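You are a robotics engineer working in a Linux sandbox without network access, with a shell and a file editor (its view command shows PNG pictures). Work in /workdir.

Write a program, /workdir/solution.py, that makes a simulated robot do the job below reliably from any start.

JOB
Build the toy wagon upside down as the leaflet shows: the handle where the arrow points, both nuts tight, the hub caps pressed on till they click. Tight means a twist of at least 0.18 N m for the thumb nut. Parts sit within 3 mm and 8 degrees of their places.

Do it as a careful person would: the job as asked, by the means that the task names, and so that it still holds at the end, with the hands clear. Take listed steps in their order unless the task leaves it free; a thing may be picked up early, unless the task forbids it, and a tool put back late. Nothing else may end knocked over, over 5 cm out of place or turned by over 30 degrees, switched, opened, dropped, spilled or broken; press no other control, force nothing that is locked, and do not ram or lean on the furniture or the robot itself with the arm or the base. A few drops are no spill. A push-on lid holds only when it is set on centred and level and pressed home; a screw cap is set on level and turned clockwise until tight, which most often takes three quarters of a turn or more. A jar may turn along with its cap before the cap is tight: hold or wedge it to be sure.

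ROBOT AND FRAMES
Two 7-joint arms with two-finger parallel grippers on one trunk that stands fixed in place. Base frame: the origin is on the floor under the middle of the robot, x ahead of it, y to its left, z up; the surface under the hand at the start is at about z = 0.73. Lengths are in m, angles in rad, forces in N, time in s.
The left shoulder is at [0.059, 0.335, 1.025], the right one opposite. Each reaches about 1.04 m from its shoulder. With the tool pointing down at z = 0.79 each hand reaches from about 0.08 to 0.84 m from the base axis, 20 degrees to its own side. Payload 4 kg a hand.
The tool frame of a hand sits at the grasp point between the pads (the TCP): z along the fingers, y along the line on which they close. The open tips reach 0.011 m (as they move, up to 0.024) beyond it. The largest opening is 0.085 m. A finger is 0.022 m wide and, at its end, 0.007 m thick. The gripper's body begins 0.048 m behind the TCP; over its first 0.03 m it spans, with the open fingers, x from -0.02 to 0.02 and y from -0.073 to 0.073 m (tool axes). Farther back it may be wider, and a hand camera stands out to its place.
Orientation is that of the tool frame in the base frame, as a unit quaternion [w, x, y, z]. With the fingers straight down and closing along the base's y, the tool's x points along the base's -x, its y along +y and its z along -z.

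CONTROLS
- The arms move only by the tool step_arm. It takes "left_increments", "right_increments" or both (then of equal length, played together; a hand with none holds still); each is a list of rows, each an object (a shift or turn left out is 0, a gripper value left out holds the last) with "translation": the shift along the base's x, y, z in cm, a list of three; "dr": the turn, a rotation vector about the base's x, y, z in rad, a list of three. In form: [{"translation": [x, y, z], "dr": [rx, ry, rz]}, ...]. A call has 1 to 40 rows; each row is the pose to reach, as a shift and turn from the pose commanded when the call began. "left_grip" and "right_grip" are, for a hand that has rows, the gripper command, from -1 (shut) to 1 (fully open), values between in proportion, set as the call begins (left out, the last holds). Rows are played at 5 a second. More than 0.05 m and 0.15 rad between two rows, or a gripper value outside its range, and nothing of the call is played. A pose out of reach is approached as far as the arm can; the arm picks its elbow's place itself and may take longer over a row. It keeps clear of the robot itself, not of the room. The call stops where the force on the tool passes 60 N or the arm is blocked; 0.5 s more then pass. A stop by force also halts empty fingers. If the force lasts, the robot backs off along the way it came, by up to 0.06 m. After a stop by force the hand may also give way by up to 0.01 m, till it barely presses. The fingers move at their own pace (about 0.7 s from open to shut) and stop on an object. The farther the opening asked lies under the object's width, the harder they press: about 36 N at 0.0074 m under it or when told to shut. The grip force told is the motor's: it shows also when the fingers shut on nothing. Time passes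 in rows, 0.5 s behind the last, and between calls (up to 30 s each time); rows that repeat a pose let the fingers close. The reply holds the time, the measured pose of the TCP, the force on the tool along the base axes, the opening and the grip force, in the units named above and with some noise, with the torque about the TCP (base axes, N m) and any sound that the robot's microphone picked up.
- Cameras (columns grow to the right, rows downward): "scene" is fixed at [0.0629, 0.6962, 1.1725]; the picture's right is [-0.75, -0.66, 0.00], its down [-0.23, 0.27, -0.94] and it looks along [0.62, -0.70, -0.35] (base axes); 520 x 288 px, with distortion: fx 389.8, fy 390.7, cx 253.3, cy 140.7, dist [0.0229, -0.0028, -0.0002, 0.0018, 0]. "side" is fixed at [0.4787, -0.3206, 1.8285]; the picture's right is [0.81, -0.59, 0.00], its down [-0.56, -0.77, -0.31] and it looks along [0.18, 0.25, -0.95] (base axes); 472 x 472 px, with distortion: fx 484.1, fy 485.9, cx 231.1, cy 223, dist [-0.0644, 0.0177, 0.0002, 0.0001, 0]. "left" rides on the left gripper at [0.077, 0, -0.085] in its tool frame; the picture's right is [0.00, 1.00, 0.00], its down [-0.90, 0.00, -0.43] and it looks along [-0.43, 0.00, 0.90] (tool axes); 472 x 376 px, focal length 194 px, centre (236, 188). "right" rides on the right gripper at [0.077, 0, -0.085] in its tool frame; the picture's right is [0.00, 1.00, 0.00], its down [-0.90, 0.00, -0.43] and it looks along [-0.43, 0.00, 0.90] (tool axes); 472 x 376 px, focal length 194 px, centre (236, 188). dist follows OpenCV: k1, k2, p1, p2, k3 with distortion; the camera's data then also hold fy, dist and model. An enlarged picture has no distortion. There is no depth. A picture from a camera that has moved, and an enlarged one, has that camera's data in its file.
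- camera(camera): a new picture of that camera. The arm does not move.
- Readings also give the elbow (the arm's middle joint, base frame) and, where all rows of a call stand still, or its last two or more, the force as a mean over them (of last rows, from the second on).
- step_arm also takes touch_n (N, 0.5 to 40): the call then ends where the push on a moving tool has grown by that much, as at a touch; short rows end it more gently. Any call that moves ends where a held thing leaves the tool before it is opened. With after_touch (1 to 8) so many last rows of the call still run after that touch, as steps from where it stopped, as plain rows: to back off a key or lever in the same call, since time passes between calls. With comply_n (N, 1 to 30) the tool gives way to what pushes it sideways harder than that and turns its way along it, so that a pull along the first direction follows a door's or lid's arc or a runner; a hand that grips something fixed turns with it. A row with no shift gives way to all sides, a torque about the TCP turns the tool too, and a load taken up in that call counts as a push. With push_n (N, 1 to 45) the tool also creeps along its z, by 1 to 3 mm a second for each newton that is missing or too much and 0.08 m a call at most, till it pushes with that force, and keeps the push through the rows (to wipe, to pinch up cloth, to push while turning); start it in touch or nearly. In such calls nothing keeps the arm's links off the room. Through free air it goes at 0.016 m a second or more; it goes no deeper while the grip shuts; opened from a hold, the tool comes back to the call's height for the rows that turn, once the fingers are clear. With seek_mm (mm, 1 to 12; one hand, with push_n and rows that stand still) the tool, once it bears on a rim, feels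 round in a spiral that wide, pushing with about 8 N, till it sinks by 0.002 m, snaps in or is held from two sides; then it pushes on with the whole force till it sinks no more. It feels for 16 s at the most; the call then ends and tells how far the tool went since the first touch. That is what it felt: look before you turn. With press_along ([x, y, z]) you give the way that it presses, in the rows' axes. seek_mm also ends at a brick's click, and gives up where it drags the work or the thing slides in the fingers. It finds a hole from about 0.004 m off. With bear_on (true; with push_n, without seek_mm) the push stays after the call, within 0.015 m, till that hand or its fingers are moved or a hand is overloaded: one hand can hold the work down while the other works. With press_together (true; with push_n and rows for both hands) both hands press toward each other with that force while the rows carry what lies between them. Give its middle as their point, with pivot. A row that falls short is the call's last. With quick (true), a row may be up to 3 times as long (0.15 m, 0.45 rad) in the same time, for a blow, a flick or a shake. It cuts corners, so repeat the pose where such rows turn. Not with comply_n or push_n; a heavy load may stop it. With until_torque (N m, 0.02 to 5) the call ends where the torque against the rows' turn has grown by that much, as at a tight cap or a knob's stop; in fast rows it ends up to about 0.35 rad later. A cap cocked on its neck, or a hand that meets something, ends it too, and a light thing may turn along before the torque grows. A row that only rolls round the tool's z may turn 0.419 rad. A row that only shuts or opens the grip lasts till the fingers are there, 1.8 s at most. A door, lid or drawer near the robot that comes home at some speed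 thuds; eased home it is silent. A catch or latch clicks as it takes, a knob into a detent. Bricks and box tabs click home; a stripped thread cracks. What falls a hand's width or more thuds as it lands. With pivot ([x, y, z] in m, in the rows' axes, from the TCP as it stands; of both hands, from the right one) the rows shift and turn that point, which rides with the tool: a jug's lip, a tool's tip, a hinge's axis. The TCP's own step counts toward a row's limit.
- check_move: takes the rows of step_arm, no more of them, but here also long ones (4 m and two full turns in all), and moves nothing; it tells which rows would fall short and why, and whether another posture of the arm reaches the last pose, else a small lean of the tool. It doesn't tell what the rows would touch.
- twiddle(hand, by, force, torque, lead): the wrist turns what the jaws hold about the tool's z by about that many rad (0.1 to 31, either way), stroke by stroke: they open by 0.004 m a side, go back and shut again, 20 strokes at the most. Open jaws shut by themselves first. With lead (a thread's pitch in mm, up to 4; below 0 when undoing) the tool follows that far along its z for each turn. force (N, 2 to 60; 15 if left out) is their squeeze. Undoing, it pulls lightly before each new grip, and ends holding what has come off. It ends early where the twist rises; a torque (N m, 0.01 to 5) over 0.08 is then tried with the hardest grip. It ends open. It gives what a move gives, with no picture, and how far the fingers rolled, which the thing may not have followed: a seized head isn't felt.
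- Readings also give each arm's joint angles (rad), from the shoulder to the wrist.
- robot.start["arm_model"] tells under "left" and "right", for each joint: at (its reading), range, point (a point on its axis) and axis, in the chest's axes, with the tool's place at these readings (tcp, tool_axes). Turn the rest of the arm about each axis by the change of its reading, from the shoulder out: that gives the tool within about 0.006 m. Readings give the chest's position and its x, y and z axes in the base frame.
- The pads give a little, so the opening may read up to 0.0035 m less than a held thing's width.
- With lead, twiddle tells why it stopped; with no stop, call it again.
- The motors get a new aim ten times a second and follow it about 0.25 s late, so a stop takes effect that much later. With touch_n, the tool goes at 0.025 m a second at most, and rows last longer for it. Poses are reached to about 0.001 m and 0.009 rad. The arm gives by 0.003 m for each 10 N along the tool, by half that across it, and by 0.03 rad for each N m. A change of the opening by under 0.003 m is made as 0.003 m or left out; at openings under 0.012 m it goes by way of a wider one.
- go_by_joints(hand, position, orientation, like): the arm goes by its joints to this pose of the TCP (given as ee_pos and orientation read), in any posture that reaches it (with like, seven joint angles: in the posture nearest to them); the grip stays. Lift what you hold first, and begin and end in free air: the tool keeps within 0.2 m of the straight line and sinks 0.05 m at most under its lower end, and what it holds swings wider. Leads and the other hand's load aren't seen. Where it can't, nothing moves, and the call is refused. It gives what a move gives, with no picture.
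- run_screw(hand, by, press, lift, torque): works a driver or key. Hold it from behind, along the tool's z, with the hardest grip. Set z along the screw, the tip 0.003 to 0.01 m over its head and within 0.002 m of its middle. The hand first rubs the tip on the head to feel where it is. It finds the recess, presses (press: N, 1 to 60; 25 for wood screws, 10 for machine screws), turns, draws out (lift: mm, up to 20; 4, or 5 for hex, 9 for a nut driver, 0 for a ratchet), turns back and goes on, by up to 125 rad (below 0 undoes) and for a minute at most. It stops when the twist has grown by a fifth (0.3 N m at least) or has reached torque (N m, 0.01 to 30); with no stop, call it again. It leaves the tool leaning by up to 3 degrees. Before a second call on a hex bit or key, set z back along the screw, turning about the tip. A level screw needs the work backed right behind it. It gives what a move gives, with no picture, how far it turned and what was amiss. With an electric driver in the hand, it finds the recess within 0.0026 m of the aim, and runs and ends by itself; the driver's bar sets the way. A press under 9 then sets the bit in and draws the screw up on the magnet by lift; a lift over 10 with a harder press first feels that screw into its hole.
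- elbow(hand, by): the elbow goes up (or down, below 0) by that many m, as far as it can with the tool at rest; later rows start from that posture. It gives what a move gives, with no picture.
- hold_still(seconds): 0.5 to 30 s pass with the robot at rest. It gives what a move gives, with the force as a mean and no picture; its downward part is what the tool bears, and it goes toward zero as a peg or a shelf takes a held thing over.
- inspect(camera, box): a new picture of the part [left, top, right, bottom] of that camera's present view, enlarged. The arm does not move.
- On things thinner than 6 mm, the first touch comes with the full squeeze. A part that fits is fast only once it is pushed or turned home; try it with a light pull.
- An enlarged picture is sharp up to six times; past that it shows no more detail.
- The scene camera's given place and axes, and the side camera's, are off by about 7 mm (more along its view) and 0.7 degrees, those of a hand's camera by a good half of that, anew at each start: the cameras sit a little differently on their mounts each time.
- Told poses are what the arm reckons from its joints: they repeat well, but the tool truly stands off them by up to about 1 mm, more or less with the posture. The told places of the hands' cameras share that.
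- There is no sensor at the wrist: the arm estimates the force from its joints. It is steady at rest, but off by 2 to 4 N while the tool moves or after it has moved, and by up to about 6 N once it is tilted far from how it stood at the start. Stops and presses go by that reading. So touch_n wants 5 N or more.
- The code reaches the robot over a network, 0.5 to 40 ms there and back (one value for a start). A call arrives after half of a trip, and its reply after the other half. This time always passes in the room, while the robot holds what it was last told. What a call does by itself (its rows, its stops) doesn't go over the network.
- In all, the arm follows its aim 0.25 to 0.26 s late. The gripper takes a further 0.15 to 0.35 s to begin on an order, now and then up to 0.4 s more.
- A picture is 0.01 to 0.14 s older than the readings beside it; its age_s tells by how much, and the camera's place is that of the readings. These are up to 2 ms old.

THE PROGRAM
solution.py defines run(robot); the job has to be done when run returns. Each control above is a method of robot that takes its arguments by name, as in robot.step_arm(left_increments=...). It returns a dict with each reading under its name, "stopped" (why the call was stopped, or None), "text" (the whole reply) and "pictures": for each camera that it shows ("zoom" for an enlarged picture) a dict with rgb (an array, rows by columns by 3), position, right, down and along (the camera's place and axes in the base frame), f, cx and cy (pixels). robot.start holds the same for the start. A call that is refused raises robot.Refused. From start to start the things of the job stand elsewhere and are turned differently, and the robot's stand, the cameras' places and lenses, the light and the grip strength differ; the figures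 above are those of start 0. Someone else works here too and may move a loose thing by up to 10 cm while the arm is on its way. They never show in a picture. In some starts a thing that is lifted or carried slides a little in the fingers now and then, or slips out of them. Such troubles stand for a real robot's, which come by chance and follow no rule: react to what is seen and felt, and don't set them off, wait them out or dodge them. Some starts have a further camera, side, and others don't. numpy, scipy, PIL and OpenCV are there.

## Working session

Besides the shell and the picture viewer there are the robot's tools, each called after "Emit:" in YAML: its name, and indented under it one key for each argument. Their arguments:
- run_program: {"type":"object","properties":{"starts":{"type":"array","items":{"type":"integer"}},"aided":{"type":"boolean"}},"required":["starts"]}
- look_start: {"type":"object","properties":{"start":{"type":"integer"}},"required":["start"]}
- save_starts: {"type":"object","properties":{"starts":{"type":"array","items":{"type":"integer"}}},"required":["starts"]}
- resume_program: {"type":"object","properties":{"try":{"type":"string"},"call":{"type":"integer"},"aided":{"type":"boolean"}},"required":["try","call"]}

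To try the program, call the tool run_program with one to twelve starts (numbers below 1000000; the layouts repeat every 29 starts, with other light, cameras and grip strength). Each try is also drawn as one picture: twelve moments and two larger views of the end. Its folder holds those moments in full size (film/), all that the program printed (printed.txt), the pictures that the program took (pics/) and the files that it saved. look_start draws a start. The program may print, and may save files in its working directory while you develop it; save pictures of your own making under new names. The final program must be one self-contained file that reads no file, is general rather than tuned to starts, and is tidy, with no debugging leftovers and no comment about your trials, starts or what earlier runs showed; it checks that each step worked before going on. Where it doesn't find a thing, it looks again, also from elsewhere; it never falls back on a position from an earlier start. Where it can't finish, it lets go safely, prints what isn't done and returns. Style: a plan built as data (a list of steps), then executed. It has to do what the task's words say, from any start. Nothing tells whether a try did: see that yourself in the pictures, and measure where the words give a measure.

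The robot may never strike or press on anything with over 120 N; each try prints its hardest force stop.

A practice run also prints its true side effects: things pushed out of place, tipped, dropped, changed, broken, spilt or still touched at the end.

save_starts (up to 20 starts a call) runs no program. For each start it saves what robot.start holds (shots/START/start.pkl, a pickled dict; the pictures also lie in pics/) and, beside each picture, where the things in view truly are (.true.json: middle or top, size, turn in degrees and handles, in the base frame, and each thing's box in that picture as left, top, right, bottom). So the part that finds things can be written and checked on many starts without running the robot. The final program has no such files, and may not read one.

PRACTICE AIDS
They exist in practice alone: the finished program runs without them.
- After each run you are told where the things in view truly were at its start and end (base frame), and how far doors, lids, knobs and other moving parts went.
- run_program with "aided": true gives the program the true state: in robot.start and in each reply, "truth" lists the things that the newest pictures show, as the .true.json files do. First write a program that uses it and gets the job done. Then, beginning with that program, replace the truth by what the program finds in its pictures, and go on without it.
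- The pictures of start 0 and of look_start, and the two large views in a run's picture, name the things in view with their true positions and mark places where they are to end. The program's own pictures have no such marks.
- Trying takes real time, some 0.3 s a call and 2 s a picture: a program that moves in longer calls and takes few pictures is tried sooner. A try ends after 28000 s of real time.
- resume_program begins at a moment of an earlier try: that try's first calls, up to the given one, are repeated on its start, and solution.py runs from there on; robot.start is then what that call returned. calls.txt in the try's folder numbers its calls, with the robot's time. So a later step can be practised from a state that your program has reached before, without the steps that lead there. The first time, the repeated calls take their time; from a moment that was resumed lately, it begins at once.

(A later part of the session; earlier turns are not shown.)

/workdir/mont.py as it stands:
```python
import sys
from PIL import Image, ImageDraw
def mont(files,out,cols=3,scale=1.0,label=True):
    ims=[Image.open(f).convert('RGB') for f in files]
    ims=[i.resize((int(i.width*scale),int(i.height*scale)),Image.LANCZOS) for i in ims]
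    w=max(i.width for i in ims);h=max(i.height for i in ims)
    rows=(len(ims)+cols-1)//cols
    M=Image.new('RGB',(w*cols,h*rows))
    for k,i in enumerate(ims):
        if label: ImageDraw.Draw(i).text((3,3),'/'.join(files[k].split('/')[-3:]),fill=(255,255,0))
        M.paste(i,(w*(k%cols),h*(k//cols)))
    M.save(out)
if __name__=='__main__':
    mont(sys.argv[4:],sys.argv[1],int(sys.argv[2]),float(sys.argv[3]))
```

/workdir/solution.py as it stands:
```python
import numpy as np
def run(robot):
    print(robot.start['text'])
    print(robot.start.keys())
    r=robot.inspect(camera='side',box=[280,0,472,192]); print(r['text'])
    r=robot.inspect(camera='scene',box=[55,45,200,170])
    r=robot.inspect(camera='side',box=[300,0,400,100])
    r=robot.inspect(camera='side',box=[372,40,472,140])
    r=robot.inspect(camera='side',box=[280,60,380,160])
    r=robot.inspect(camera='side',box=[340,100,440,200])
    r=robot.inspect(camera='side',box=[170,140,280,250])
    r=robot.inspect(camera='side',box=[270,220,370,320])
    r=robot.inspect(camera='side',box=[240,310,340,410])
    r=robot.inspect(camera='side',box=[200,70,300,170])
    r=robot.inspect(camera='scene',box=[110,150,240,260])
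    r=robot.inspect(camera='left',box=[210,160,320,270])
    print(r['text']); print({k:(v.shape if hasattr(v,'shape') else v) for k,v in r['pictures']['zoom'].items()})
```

View /tmp/a.png

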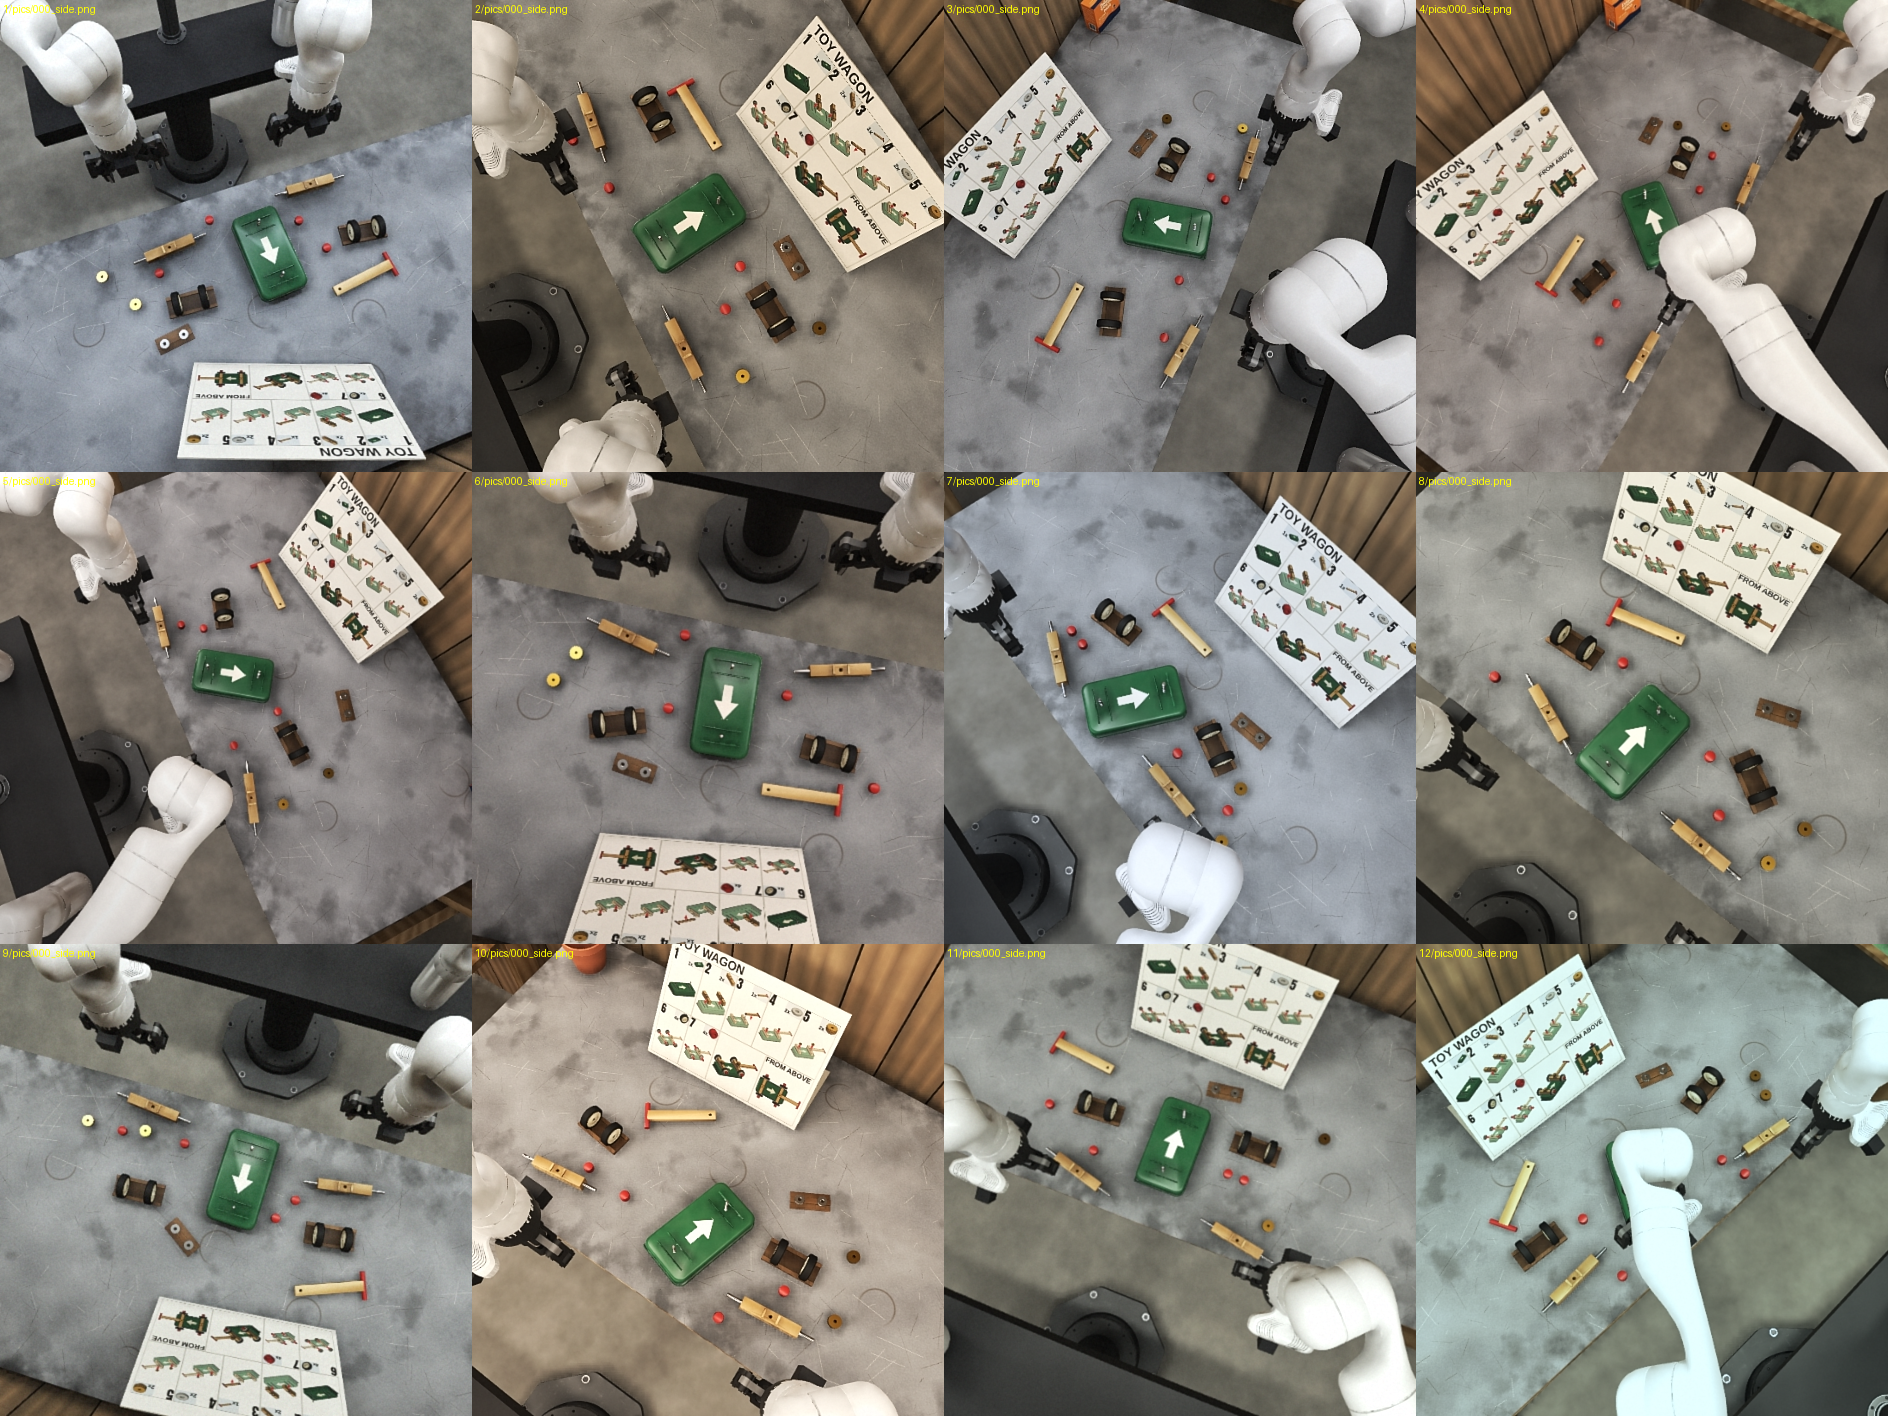

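```bash
cd /workdir; mkdir -p dev; cat > dev/base0.py <<'E'
import numpy as np, time, pickle
from scipy.spatial.transform import Rotation as Rot
def quat_R(q): return Rot.from_quat([q[1],q[2],q[3],q[0]]).as_matrix()
def rz(a): return Rot.from_rotvec([0,0,a]).as_matrix()
def ry(a): return Rot.from_rotvec([0,a,0]).as_matrix()
def rx(a): return Rot.from_rotvec([a,0,0]).as_matrix()
DOWN=np.diag([-1.,1,-1])
def tool(yaw,tilt=0): return rz(yaw)@ry(tilt)@DOWN
class B:
    def __init__(s,robot):
        s.r=robot; s.last=robot.start; s.log=[]
    def pose(s,h): return np.array(s.last[h+'_ee_pos']),quat_R(s.last[h+'_orientation'])
    def call(s,name,show=False,**k):
        t=time.time(); r=getattr(s.r,name)(**k)
        if 'left_ee_pos' in r: s.last=r
        if show: print(name,{a:b for a,b in k.items() if 'incr' not in a},'\n',r['text'])
        return r
    def brief(s,h,tag=''):
        r=s.last
        print(tag,'t',r['time'],'p',r[h+'_ee_pos'],'F',r[h+'_ft_force'],'T',r[h+'_ft_torque'],'w',r[h+'_grip_width'],'gf',r[h+'_gripper_force'],'stop',r['stopped'],{k:v for k,v in r.items() if k not in s.r.start and k!='text'})
    def go(s,h,p,R=None,grip=None,step=0.04,hold=0,show=False,**k):
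        p0,R0=s.pose(h); R=R0 if R is None else R
        d=np.array(p)-p0; w=Rot.from_matrix(R@R0.T).as_rotvec()
        n=int(max(1,np.ceil(np.linalg.norm(d)/step),np.ceil(np.linalg.norm(w)/0.14)))
        rows=[{'translation':list(d*100*min(i,n)/n),'dr':list(w*min(i,n)/n)} for i in range(1,n+1+hold)]
        k[h+'_increments']=rows
        if grip is not None: k[h+'_grip']=grip
        return s.call('step_arm',show=show,**k)
    def look(s,h,P=None,z=3):
        if P is None: r=s.call('camera',camera=h); pic=r['pictures'][h]
        else:
            p,R=s.pose(h); c=p+R@np.array([.077,0,-.085])
            v=R.T@(np.array(P)-c); x=v[1]; y=v@[-.902,0,-.432]; d=v@[-.432,0,.902]
            u,w=236+193.7*x/d,188+193.7*y/d; a,b=236/z,188/z
            u=np.clip(u,a,472-a); w=np.clip(w,b,376-b)
            r=s.call('inspect',camera=h,box=[int(u-a),int(w-b),int(u+a),int(w+b)]); pic=r['pictures']['zoom']
        s.log.append(dict(pic=dict(pic),hand=h,pose=s.pose(h),width=s.last[h+'_grip_width'],truth=r.get('truth')))
        return pic
    def save(s): pickle.dump(s.log,open('log.pkl','wb'))
E
cat > dev/e1.py <<'E'
def run(robot):
    b=B(robot); T=robot.start['truth']; print(T if not isinstance(T,list) else T[:3])
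    T=T if isinstance(T,list) else T['things']
    f=lambda n:[t for t in T if t['name']==n]
    t0=time.time()
    r=b.go('right',[0.45,-0.45,1.05],show=True); print(r.keys(),list(r['pictures']),time.time()-t0)
    r=b.call('camera',camera='left',show=True); print(r.keys(),time.time()-t0)
    bed=np.array(f('wagon bed')[0]['centre'])
    for yaw in (0,-0.8,-1.57,0.8):
        b.go('left',bed+[0,0,0.13],tool(yaw)); b.brief('left'); b.look('left',bed,2)
    print(time.time()-t0)
    for n,sel in (('axle beam',0),('wagon wheel',0),('hub cap',0),('wagon handle',0)):
        c=np.array([t for t in f(n) if t['centre'][1]>0][sel]['centre'])
        for yaw in (0,-1.57):
            b.go('left',c+[0,0,0.13],tool(yaw))
            b.go('left',c+[0,0,0.07],tool(yaw)); b.brief('left'); b.look('left',c,{'axle beam':1.6,'wagon handle':1.6,'wagon wheel':4,'hub cap':6}[n])
            b.go('left',c+[0,0,0.13],tool(yaw))
    b.go('left',[0.5,0.4,1.0],tool(0))
    for n,sel in (('thumb nut',0),('thick washer',0)):
        c=np.array(f(n)[sel]['centre'])
        for yaw in (0,1.57):
            b.go('right',c+[0,0,0.15],tool(yaw))
            b.go('right',c+[0,0,0.06],tool(yaw)); b.brief('right'); b.look('right',c,6)
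            b.go('right',c+[0,0,0.15],tool(yaw))
    for g in (1,0,-0.5,-1):
        b.go('right',b.pose('right')[0],grip=g,hold=3); b.brief('right'); b.look('right')
    print(time.time()-t0)
    b.save()
E
cat dev/base0.py dev/e1.py > solution.py
```

```text
(no output)
```

Emit:
run_program:
  starts: [0]
  aided: true

```text
start 0: the program ran to its end; ended at 71 s after 67 calls; force stops 0; side effects: none; picture: runs/003_start0/film.png
truly, at the start (base frame, m): wagon bed middle [0.712, 0.03, 0.778], turned -98.0 degrees; axle beam middle [0.579, 0.273, 0.747], turned -93.0 degrees; wagon wheel middle [0.725, 0.305, 0.764], turned -176.0 degrees; wagon wheel middle [0.73, 0.239, 0.764], turned -176.0 degrees; thick washer middle [0.867, -0.223, 0.74], turned -106.0 degrees; axle beam middle [0.548, -0.301, 0.747], turned -125.0 degrees; wagon wheel middle [0.745, -0.219, 0.764], turned 2.0 degrees; wagon wheel middle [0.747, -0.285, 0.764], turned 2.0 degrees; thick washer middle [0.853, -0.271, 0.74], turned -106.0 degrees; wagon handle middle [0.896, 0.155, 0.736], turned 7.0 degrees; hub cap middle [0.626, 0.137, 0.739], turned -115.0 degrees; hub cap middle [0.769, 0.148, 0.739], turned -78.0 degrees; thumb nut middle [0.567, -0.391, 0.737], turned -92.0 degrees; hub cap middle [0.568, -0.16, 0.739], turned -115.0 degrees; hub cap middle [0.635, -0.304, 0.739], turned -84.0 degrees; thumb nut middle [0.688, -0.372, 0.737], turned -127.0 degrees
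truly, at the end (base frame, m): wagon bed middle [0.712, 0.03, 0.778], turned -98.0 degrees; axle beam middle [0.579, 0.273, 0.747], turned -93.0 degrees; wagon wheel middle [0.725, 0.305, 0.764], turned -176.0 degrees; wagon wheel middle [0.73, 0.239, 0.764], turned -176.0 degrees; thick washer middle [0.867, -0.223, 0.74], turned -106.0 degrees; axle beam middle [0.548, -0.301, 0.747], turned -125.0 degrees; wagon wheel middle [0.745, -0.219, 0.764], turned 2.0 degrees; wagon wheel middle [0.747, -0.285, 0.764], turned 2.0 degrees; thick washer middle [0.853, -0.271, 0.74], turned -106.0 degrees; wagon handle middle [0.896, 0.155, 0.736], turned 7.0 degrees; hub cap middle [0.626, 0.137, 0.739], turned -115.0 degrees; hub cap middle [0.769, 0.148, 0.739], turned -78.0 degrees; thumb nut middle [0.567, -0.391, 0.737], turned -92.0 degrees; hub cap middle [0.568, -0.16, 0.739], turned -115.0 degrees; hub cap middle [0.635, -0.304, 0.739], turned -84.0 degrees; thumb nut middle [0.688, -0.372, 0.737], turned -127.0 degrees
: [0.0, -6.109]}
 t 43.8 p [0.6903, 0.1471, 0.8605] F [-1.7, 0.0, 0.5] T [-0.06, -0.12, -0.09] w 0.0851 gf 0.1 stop None {'left hand out of reach, approached as far as the arm can': 'row 1 (row 1: joint 7 at its end (1 is at the shoulder); short by 0.03 m and 0.122 rad)', "left joints allow a turn about the tool's z of": [0.0, -6.109]}
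 t 51.3 p [0.5666, -0.3906, 0.7969] F [-0.7, 0.0, 1.1] T [-0.06, -0.15, 0.1] w 0.0851 gf 0.0 stop None {"right joints allow a turn about the tool's z of": [6.283, -0.698]}
 t 56.5 p [0.5661, -0.3902, 0.8863] F [-0.6, -1.6, -0.2] T [0.17, 0.03, 0.1] w 0.0851 gf 0.1 stop None {'right hand out of reach, approached as far as the arm can': 'row 1 (row 1: joint 6, 7 at its end (1 is at the shoulder); short by 0.015 m and 0.14 rad)', "right joints allow a turn about the tool's z of": [6.109, 0.0]}
 t 60.2 p [0.7556, -0.2849, 0.8818] F [-1.0, -1.1, 1.5] T [0.12, -0.24, 0.0] w 0.0851 gf 0.0 stop None {'right hand out of reach, approached as far as the arm can': 'row 1 (row 1: joint 7 at its end (1 is at the shoulder); short by 0.022 m and 0.035 rad)', "right joints allow a turn about the tool's z of": [6.109, 0.0]}
 t 63.2 p [0.7588, -0.281, 0.8819] F [-1.0, -0.9, 0.7] T [0.12, -0.24, 0.01] w 0.0851 gf 0.0 stop None {'right hand out of reach, approached as far as the arm can': 'row 1 (row 1: joint 7 at its end (1 is at the shoulder); short by 0.014 m and 0.122 rad)', "right joints allow a turn about the tool's z of": [6.109, 0.0]}
 t 65.3 p [0.7588, -0.281, 0.8819] F [-0.9, -1.1, 0.5] T [0.17, -0.23, -0.03] w 0.0851 gf 0.0 stop None {'left_mean force': [0.46, 1.17, -0.16], 'right_mean force': [-0.87, -1.05, 0.48], "right joints allow a turn about the tool's z of": [6.109, 0.0]}
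 t 67.3 p [0.7588, -0.281, 0.8819] F [-1.1, -1.0, 0.5] T [0.13, -0.26, -0.02] w 0.0424 gf 0.0 stop None {'left_mean force': [0.43, 1.17, -0.18], 'right_mean force': [-0.87, -1.05, 0.5], "right joints allow a turn about the tool's z of": [6.109, 0.0]}
 t 69.3 p [0.7588, -0.281, 0.8819] F [-0.9, -1.0, 0.5] T [0.15, -0.24, -0.01] w 0.0213 gf 0.0 stop None {'left_mean force': [0.44, 1.21, -0.19], 'right_mean force': [-0.88, -1.05, 0.51], "right joints allow a turn about the tool's z of": [6.109, 0.0]}
 t 71.0 p [0.7588, -0.281, 0.8819] F [-1.0, -1.0, 0.4] T [0.12, -0.25, -0.01] w 0.0 gf 26.0 stop None {'left_mean force': [0.44, 1.23, -0.19], 'right_mean force': [-0.89, -1.04, 0.5], "right joints allow a turn about the tool's z of": [6.109, 0.0]}
48.91449570655823
```

```bash
cd /workdir; head -c 5500 runs/003_start0/printed.txt; ls runs/003_start0; python3 mont.py /tmp/a.png 4 1 runs/003_start0/pics/0*_zoom.png
```

```text
[{'name': 'wagon bed', 'centre': [0.712, 0.03, 0.778], 'size': [0.12, 0.22, 0.097], 'yaw': -98.0, 'tilt': 0, 'foot_top_z': [0.73, 0.827]}, {'name': 'axle beam', 'centre': [0.579, 0.273, 0.747], 'size': [0.128, 0.024, 0.035], 'yaw': -93.0, 'tilt': 0, 'foot_top_z': [0.73, 0.765]}, {'name': 'wagon wheel', 'centre': [0.725, 0.305, 0.764], 'size': [0.058, 0.058, 0.018], 'yaw': -176.0, 'tilt': 90, 'foot_top_z': [0.734, 0.794]}]
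step_arm {} 
 time: 1.6
left_ee_pos: [0.5052, 0.2006, 1.0016]
left_orientation: [0.0, 0.0, 1.0, 0.0]
left_ft_force: [-0.5, 0.0, 0.1]
left_ft_torque: [-0.06, -0.04, -0.03]
left_grip_width: 0.0851
left_gripper_force: 0.0
left_joint angles: [-0.234, 0.538, -0.836, 1.471, 0.403, 1.312, 2.506]
left_elbow: [0.2637, 0.3861, 1.3889]
right_ee_pos: [0.4503, -0.4501, 1.0506]
right_orientation: [0.001, 0.0, 1.0, 0.002]
right_ft_force: [0.3, 1.0, 1.5]
right_ft_torque: [-0.18, 0.12, -0.11]
right_grip_width: 0.0851
right_gripper_force: 0.0
right_joint angles: [-1.136, 0.668, -1.506, 1.531, 0.665, 1.559, 2.782]
right_elbow: [0.1568, -0.5671, 1.359]
right joints allow a turn about the tool's z of: [6.283, -0.698]
chest position: [0.0002, 0.0002, 1.0247]
chest axes: [[1.0, 0.0, 0.0], [0.0, 1.0, 0.0], [0.0, 0.0, 1.0]]
dict_keys(['stopped', 'text', 'time', 'left_ee_pos', 'left_orientation', 'left_ft_force', 'left_ft_torque', 'left_grip_width', 'left_gripper_force', 'left_joint angles', 'left_elbow', 'right_ee_pos', 'right_orientation', 'right_ft_force', 'right_ft_torque', 'right_grip_width', 'right_gripper_force', 'right_joint angles', 'right_elbow', "right joints allow a turn about the tool's z of", 'chest position', 'chest axes', 'truth', 'pictures']) [] 0.8558599948883057
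camera {'camera': 'left'} 
 taken
dict_keys(['stopped', 'text', 'taken', 'truth', 'pictures']) 1.3469605445861816
 t 4.2 p [0.7048, 0.0346, 0.9093] F [0.6, 1.8, 0.3] T [-0.33, 0.23, -0.11] w 0.0851 gf 0.0 stop None {'left hand out of reach, approached as far as the arm can': 'row 8 (row 8: joint 4 at its end (1 is at the shoulder); short by 0.008 m and 0.0 rad)', "left joints allow a turn about the tool's z of": [0.349, -5.76]}
 t 6.4 p [0.7073, 0.0333, 0.9092] F [-0.2, 0.2, 0.3] T [-0.16, -0.03, -0.02] w 0.0851 gf 0.1 stop None {'left hand out of reach, approached as far as the arm can': 'row 3 (row 3: joint 4, 7 at its end (1 is at the shoulder); short by 0.002 m and 0.07 rad)', "left joints allow a turn about the tool's z of": [0.0, -5.934]}
 t 12.1 p [0.7058, 0.0333, 0.9082] F [-0.5, 1.4, -1.4] T [-0.28, -0.06, -0.15] w 0.0851 gf 0.0 stop None {'left hand out of reach, approached as far as the arm can': 'row 2 (row 2: joint 7 at its end (1 is at the shoulder); short by 0.003 m and 0.14 rad)', "left joints allow a turn about the tool's z of": [0.0, -6.109]}
 t 15.4 p [0.7079, 0.0318, 0.9076] F [-1.1, -0.8, 0.2] T [0.16, -0.21, -0.12] w 0.0851 gf 0.0 stop None {'left hand out of reach, approached as far as the arm can': 'row 8 (row 8: joint 3, 4, 5 at its end (1 is at the shoulder); short by 0.003 m and 0.122 rad)', "left joints allow a turn about the tool's z of": [0.873, -5.236]}
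10.768839597702026
 t 20.5 p [0.5786, 0.2731, 0.817] F [1.2, 1.6, 0.1] T [-0.23, 0.18, -0.09] w 0.0851 gf 0.0 stop None {"left joints allow a turn about the tool's z of": [0.873, -6.283]}
 t 24.7 p [0.5786, 0.2738, 0.8765] F [0.9, 0.6, -0.7] T [-0.16, 0.14, -0.08] w 0.0851 gf 0.0 stop None {'left hand out of reach, approached as far as the arm can': 'row 1 (row 1: joint 6, 7 at its end (1 is at the shoulder); short by 0.011 m and 0.122 rad)', "left joints allow a turn about the tool's z of": [0.0, -6.109]}
 t 28.4 p [0.725, 0.3063, 0.834] F [1.0, -0.6, -0.1] T [0.04, 0.22, 0.05] w 0.0851 gf 0.0 stop None {"left joints allow a turn about the tool's z of": [0.349, -5.76]}
 t 31.8 p [0.7237, 0.3055, 0.8929] F [-0.6, 1.4, 0.7] T [-0.24, 0.02, 0.02] w 0.0851 gf 0.1 stop None {'left hand out of reach, approached as far as the arm can': 'row 1 (row 1: joint 7 at its end (1 is at the shoulder); short by 0.006 m and 0.122 rad)', "left joints allow a turn about the tool's z of": [0.0, -6.109]}
 t 35.2 p [0.6261, 0.137, 0.8089] F [-0.3, 1.1, 0.1] T [-0.15, 0.04, -0.02] w 0.0851 gf 0.1 stop None {"left joints allow a turn about the tool's z of": [0.873, -5.236]}
 t 39.2 p [0.6261, 0.1377, 0.8683] F [1.9, 0.2, 0.8] T [-0.03, 0.25, -0.16] w 0.0851 gf 0.1 stop None {'left hand out of reach, approached as far as the arm can': 'row 1 (row 1: joint 7 at its end (1 is at the shoulder); short by 0.012 m and 0.122 rad)', "left joints allow a turn about the tool's z of": [0.0, -6.109]}
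 t 41.5 p [0.6786, 0.144, 0.8609] F [0.1, 1.8, -1.3] T [-0.3, 0.02, -0.05] w 0.0851 gf 0.1 stop None {'left hand out of reach, approached as far as the arm can': 'row 1 (row 1: joint 7 at its end (1 is at the shoulder); short by 0.012 m and 0.035 rad)', "left joints allow a turn about the tool's z of": [0.0, -6.109]}
 t 43.8 p [0.6903, 0.1471, 0.8605] F [-1.7, 0.0, 0.5] T [-0.06, -0.12, -0.09] w 0.0851 gf 0.1 stop None {'left hand out of reach, approached as far as the arm can': 'row 1 (row 1: joint 7 at its end (1 is at the shoulder); short by 0.03 m and 0.122 rad)', "left joints allow a turn about the tool's z of": [0.0, -6.109]}
 t 51.3 p [0.5666, -0.3906, 0.7969] F [-0.7, 0.0, 1.1] T [-0.06, -0.15, 0.1] w 0.0851 gf 0.0 stop None {"right joints allow a turn about the tool's z of": [6.283, -0.698]}
 t 56.5 p [0.5661, -0.3902, 0.8863] F [-0.6, -1.6, -0.2] T [0.17, 0.03, 0.1] w 0.0851 gf 0calls.txt
film
film.png
log.pkl
pics
printed.txt
solution.py
```

View /tmp/a.png

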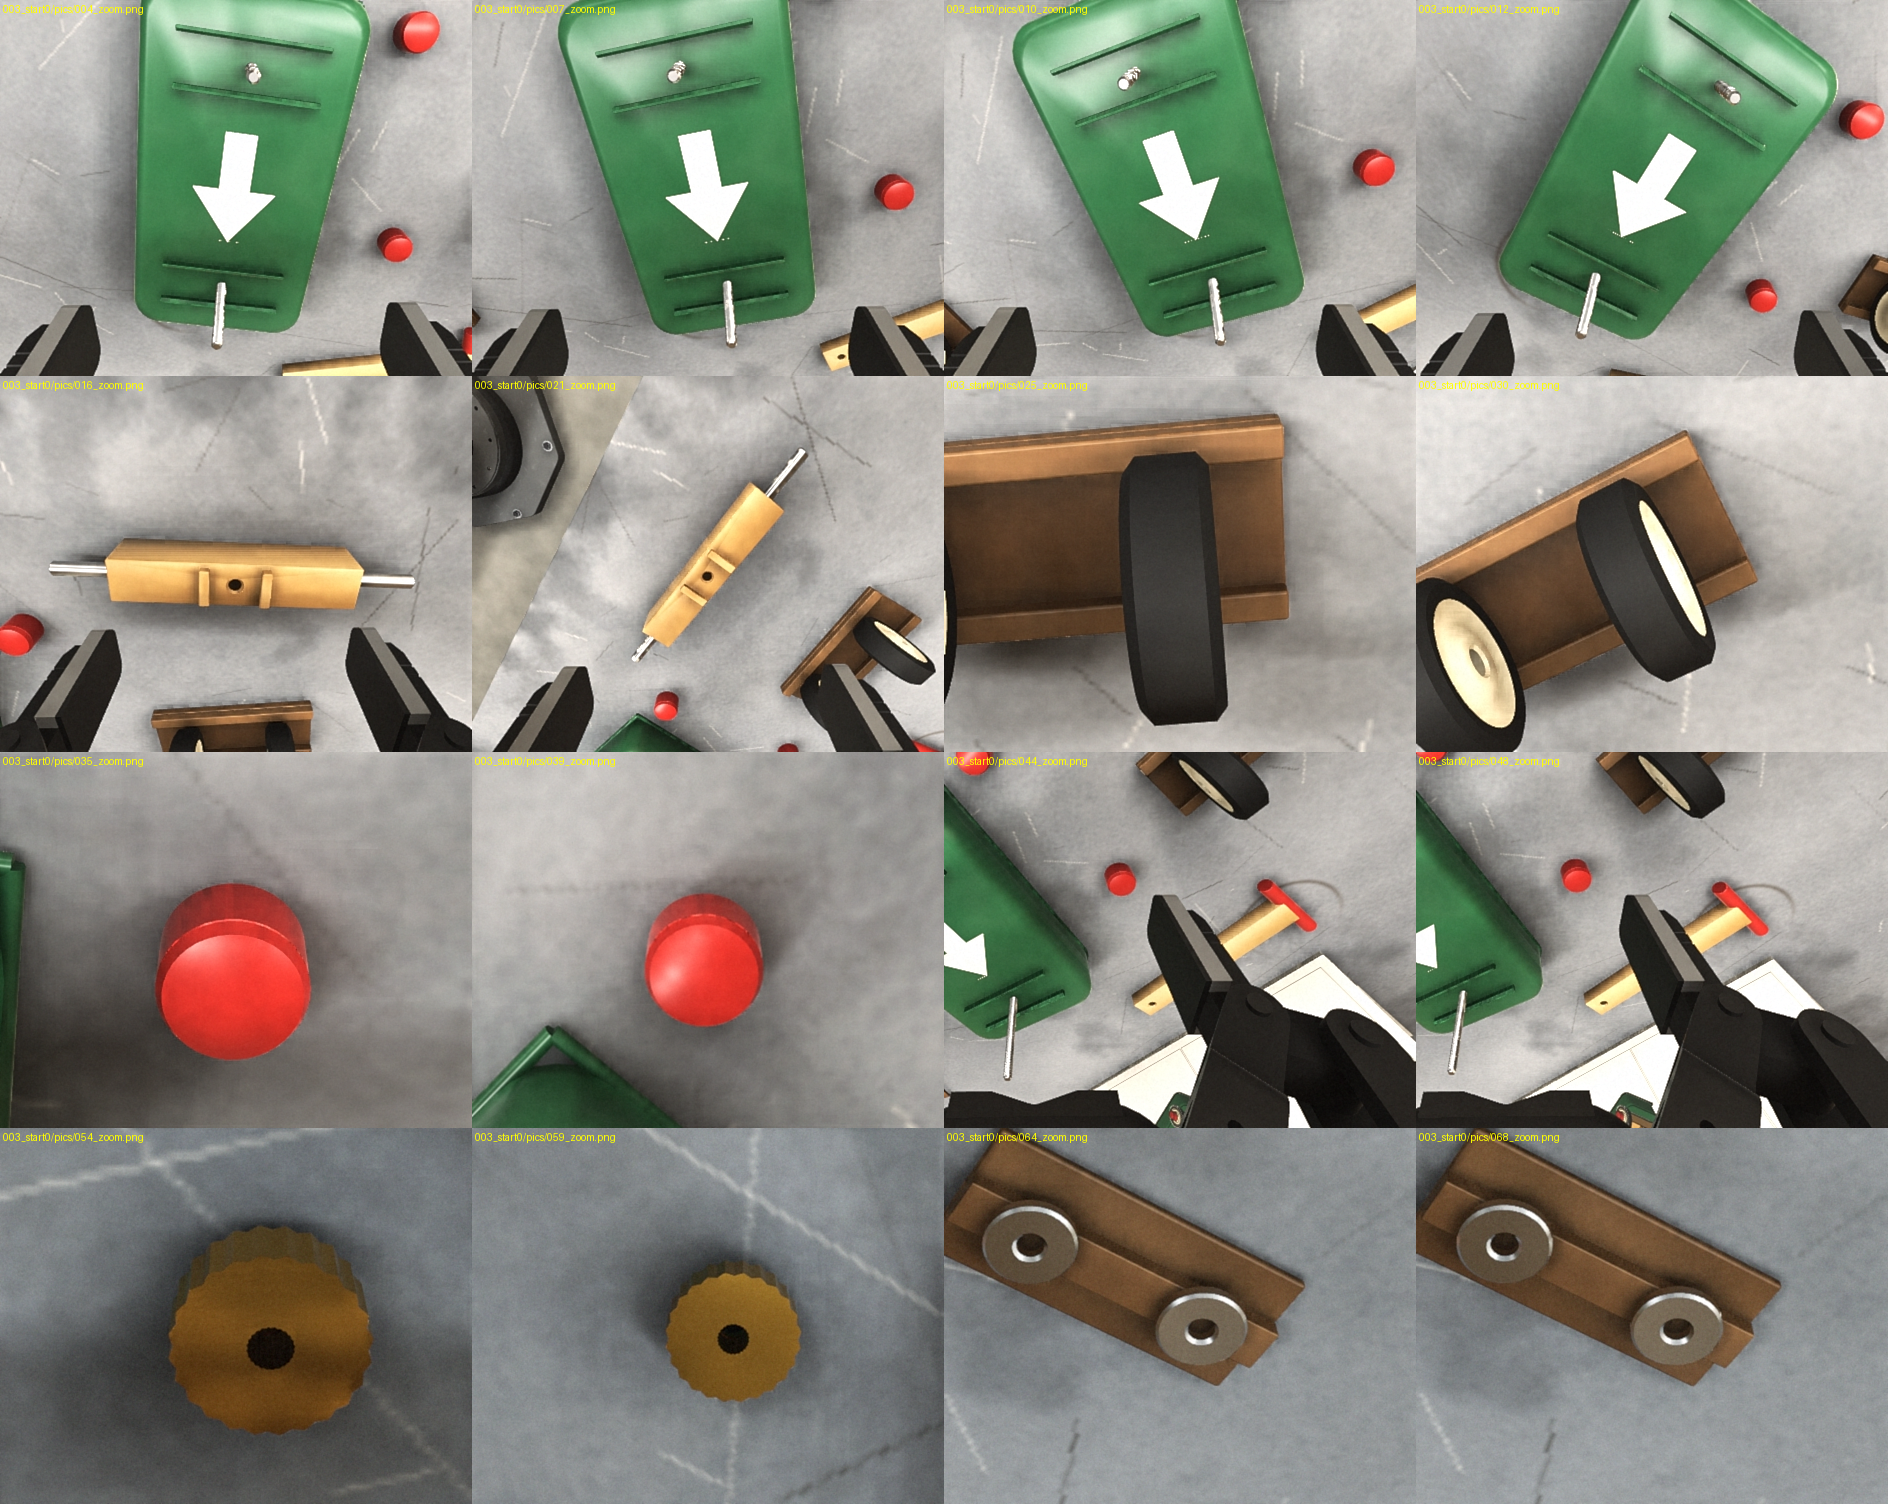

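```bash
cd /workdir; cat > dev/base1.py <<'E'
import numpy as np, time, pickle
from scipy.spatial.transform import Rotation as Rot
A=np.array
def quat_R(q): return Rot.from_quat([q[1],q[2],q[3],q[0]]).as_matrix()
def rot(v): return Rot.from_rotvec(v).as_matrix()
def rz(a): return rot([0,0,a])
FLIP=np.diag([1.,-1,-1])
def wrap(a): return (a+np.pi)%(2*np.pi)-np.pi
def tool(psi,lean=0,bank=0): return rz(psi)@rot([bank,0,0])@rot([0,-lean,0])@FLIP
SH={'left':A([.059,.335,1.025]),'right':A([.059,-.335,1.025])}
def split(R):
    z=R[:,2]; ax=np.cross([0,0,-1],z); n=np.linalg.norm(ax)
    sw=ax/n*np.arctan2(n,-z[2]) if n>1e-9 else np.zeros(3)
    x=rot(-sw)@R[:,0]; return sw,np.arctan2(x[1],x[0])
def heading(h,p,R):
    sw,psi=split(R); w=p-0.309*R[:,2]-SH[h]; az=np.arctan2(w[1],w[0]); c=az+(-0.3 if h=='left' else 0.3)
    return sw,c+wrap(psi-c)
class B:
    def __init__(s,robot):
        s.r=robot; s.last=robot.start; s.log=[]; s.truth=robot.start.get('truth')
    def pose(s,h): return np.array(s.last[h+'_ee_pos']),quat_R(s.last[h+'_orientation'])
    def call(s,name,show=False,**k):
        t=time.time(); r=getattr(s.r,name)(**k)
        if 'left_ee_pos' in r: s.last=r
        if show: print(name,{a:b for a,b in k.items() if 'incr' not in a},{a:b for a,b in r.items() if a not in s.r.start and a!='text' and 'allow' not in a})
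        return r
    def brief(s,h,tag=''):
        r=s.last
        print(tag,'t',r['time'],'p',r[h+'_ee_pos'],'F',r[h+'_ft_force'],'T',r[h+'_ft_torque'],'w',r[h+'_grip_width'],r[h+'_gripper_force'],'q',r[h+'_joint angles'],r['stopped'] or '',{k:v for k,v in r.items() if k not in s.r.start and k!='text' and 'allow' not in k and 'mean' not in k} or '')
    def rows(s,h,p,R=None,step=0.04,hold=0):
        p0,R0=s.pose(h); R=R0 if R is None else R; p=A(p,float)
        s0,a0=heading(h,p0,R0); s1,a1=heading(h,p,R)
        n=int(max(1,np.ceil(np.linalg.norm(p-p0)/step),np.ceil(np.hypot(np.linalg.norm(s1-s0),a1-a0)/0.13)))
        out=[]
        for i in range(1,n+1+hold):
            t=min(i,n)/n; Rt=rot(s0+(s1-s0)*t)@rz(a0+(a1-a0)*t)@FLIP
            out.append({'translation':list((p-p0)*100*t),'dr':list(Rot.from_matrix(Rt@R0.T).as_rotvec())})
        return out
    def go(s,h,p,R=None,grip=None,step=0.04,hold=0,show=False,**k):
        R=s.pose(h)[1] if R is None else R
        while True:
            rows=s.rows(h,p,R,step,hold)
            kk=dict(k); kk[h+'_increments']=rows[:40]
            if grip is not None: kk[h+'_grip']=grip if abs(grip)==1 else grip/0.0425-1
            r=s.call('step_arm',show=show,**kk)
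            if len(rows)<=40 or r['stopped']: return r
    def look(s,h,P=None,z=3,tag=''):
        if P is None: r=s.call('camera',camera=h); pic=r['pictures'][h]
        else:
            p,R=s.pose(h); c=p+R@np.array([.077,0,-.085])
            v=R.T@(np.array(P)-c); x=v[1]; y=v@[-.902,0,-.432]; d=v@[-.432,0,.902]
            u,w=236+193.7*x/d,188+193.7*y/d; a,b=236/z,188/z
            u=np.clip(u,a,472-a); w=np.clip(w,b,376-b)
            r=s.call('inspect',camera=h,box=[int(u-a),int(w-b),int(u+a),int(w+b)]); pic=r['pictures']['zoom']
        s.truth=r.get('truth')
        s.log.append(dict(pic=dict(pic),hand=h,pose=s.pose(h),q=s.last[h+'_joint angles'],width=s.last[h+'_grip_width'],truth=r.get('truth'),tag=tag))
        return pic
    def view(s,h,P,psi,lean,d,z,tag='',bank=0,side=0):
        R=tool(psi,lean,bank); ray=R@A([-.55,side,.835]); cam=A(P)-ray*d
        s.go(h,cam-R@A([.077,0,-.085]),R,hold=2); s.brief(h,tag); return s.look(h,P,z,tag)
    def save(s): pickle.dump(s.log,open('log.pkl','wb'))
E
cat > dev/e2.py <<'E'
def run(robot):
    b=B(robot); T=robot.start['truth']
    f=lambda n,sg=0:[A(t['centre']) for t in T if t['name']==n and t['centre'][1]*sg>=0]
    b.look('left'); b.look('right')
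    b.go('right',[0.35,-0.5,1.0],tool(1.5))
    bed=f('wagon bed')[0]; bed[2]=0.765
    print(robot.check_move(left_increments=[{'translation':[40,0,-10],'dr':[0,0,0]}]))
    for h,sg in (('left',1),('right',-1)):
        for psi,lean,d in ((-2.9,0.1,.28),(-2.3,0,.28),(-1.57,0.2,.26),(-1.57,0.6,.26),(-0.8,0.6,.26),(0,0.7,.26),(0.5,0.7,.26),(-0.4,0.9,.26),(-2.9,-0.4,.28)):
            b.view(h,bed,psi*sg,lean,d,2.2,'bed')
        p,R=b.pose(h); b.go(h,p+[0,0,.1])
        beam=f('axle beam',sg)[0]
        for psi,lean,d in ((-2.9,0.,.22),(-1.57,0.0,.22),(-1.57,0.6,.22),(0,0.6,.22),(0,0,.22),(1.57,0,.22)):
            b.view(h,beam,psi*sg,lean,d,2,'beam')
        w=f('wagon wheel',sg)[0]
        for psi,lean,d in ((1.57,0.,.2),(0,0.6,.2),(-1.57,0.,.2),(-2.3,-0.1,.2)):
            b.view(h,w,psi*sg,lean,d,3 ,'wheel')
        c=f('hub cap',sg)[0]
        for psi,lean,d in ((-2.9,-0.2,.2),(-1.57,0.0,.2),(0,0.6,.2)):
            b.view(h,c,psi*sg,lean,d,6,'cap')
        if h=='left':
            c=f('wagon handle')[0]
            for psi,lean,d in ((0,0.6,.22),(-0.7,0.7,.22),(0.5,0.8,.22),(0,0.9,.22)):
                b.view(h,c,psi*sg,lean,d,2,'handle')
            b.go('left',[0.35,0.5,1.0],tool(-1.5))
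        else:
            c=f('thumb nut')[0]
            for psi,lean,d in ((0,0.6,.17),(1.57,0,.17),(2.9,-0.2,.19)):
                b.view(h,c,psi,lean,d,6,'nut')
            c=np.mean(f('thick washer'),0)
            b.go(h,b.pose(h)[0]+[0,0,.1])
            for psi,lean,d in ((0,0.6,.17),(0.7,0.7,.17),(-0.7,0.7,.17),(0,1.0,.17)):
                b.view(h,c,psi,lean,d,3.5,'washer')
    b.go('right',[0.55,-0.15,0.95],tool(0))
    b.go('left',[0.55,0.2,0.95],tool(-1.57,1.2))
    for psi in (0,1.57):
        b.go('right',[0.55,-0.15,0.95],tool(psi)); b.look('left',[0.55,-0.15,1.05],1.3,'grip')
    b.go('right',[0.55,-0.15,0.95],tool(1.57),grip=0.025,hold=4); b.look('left',[0.55,-0.15,1.0],2.5,'grip')
    b.go('right',[0.55,-0.15,0.95],tool(0)); b.look('left',[0.55,-0.15,1.0],2.5,'grip')
    b.save()
E
cat dev/base1.py dev/e2.py > solution.py
```

```text
(no output)
```

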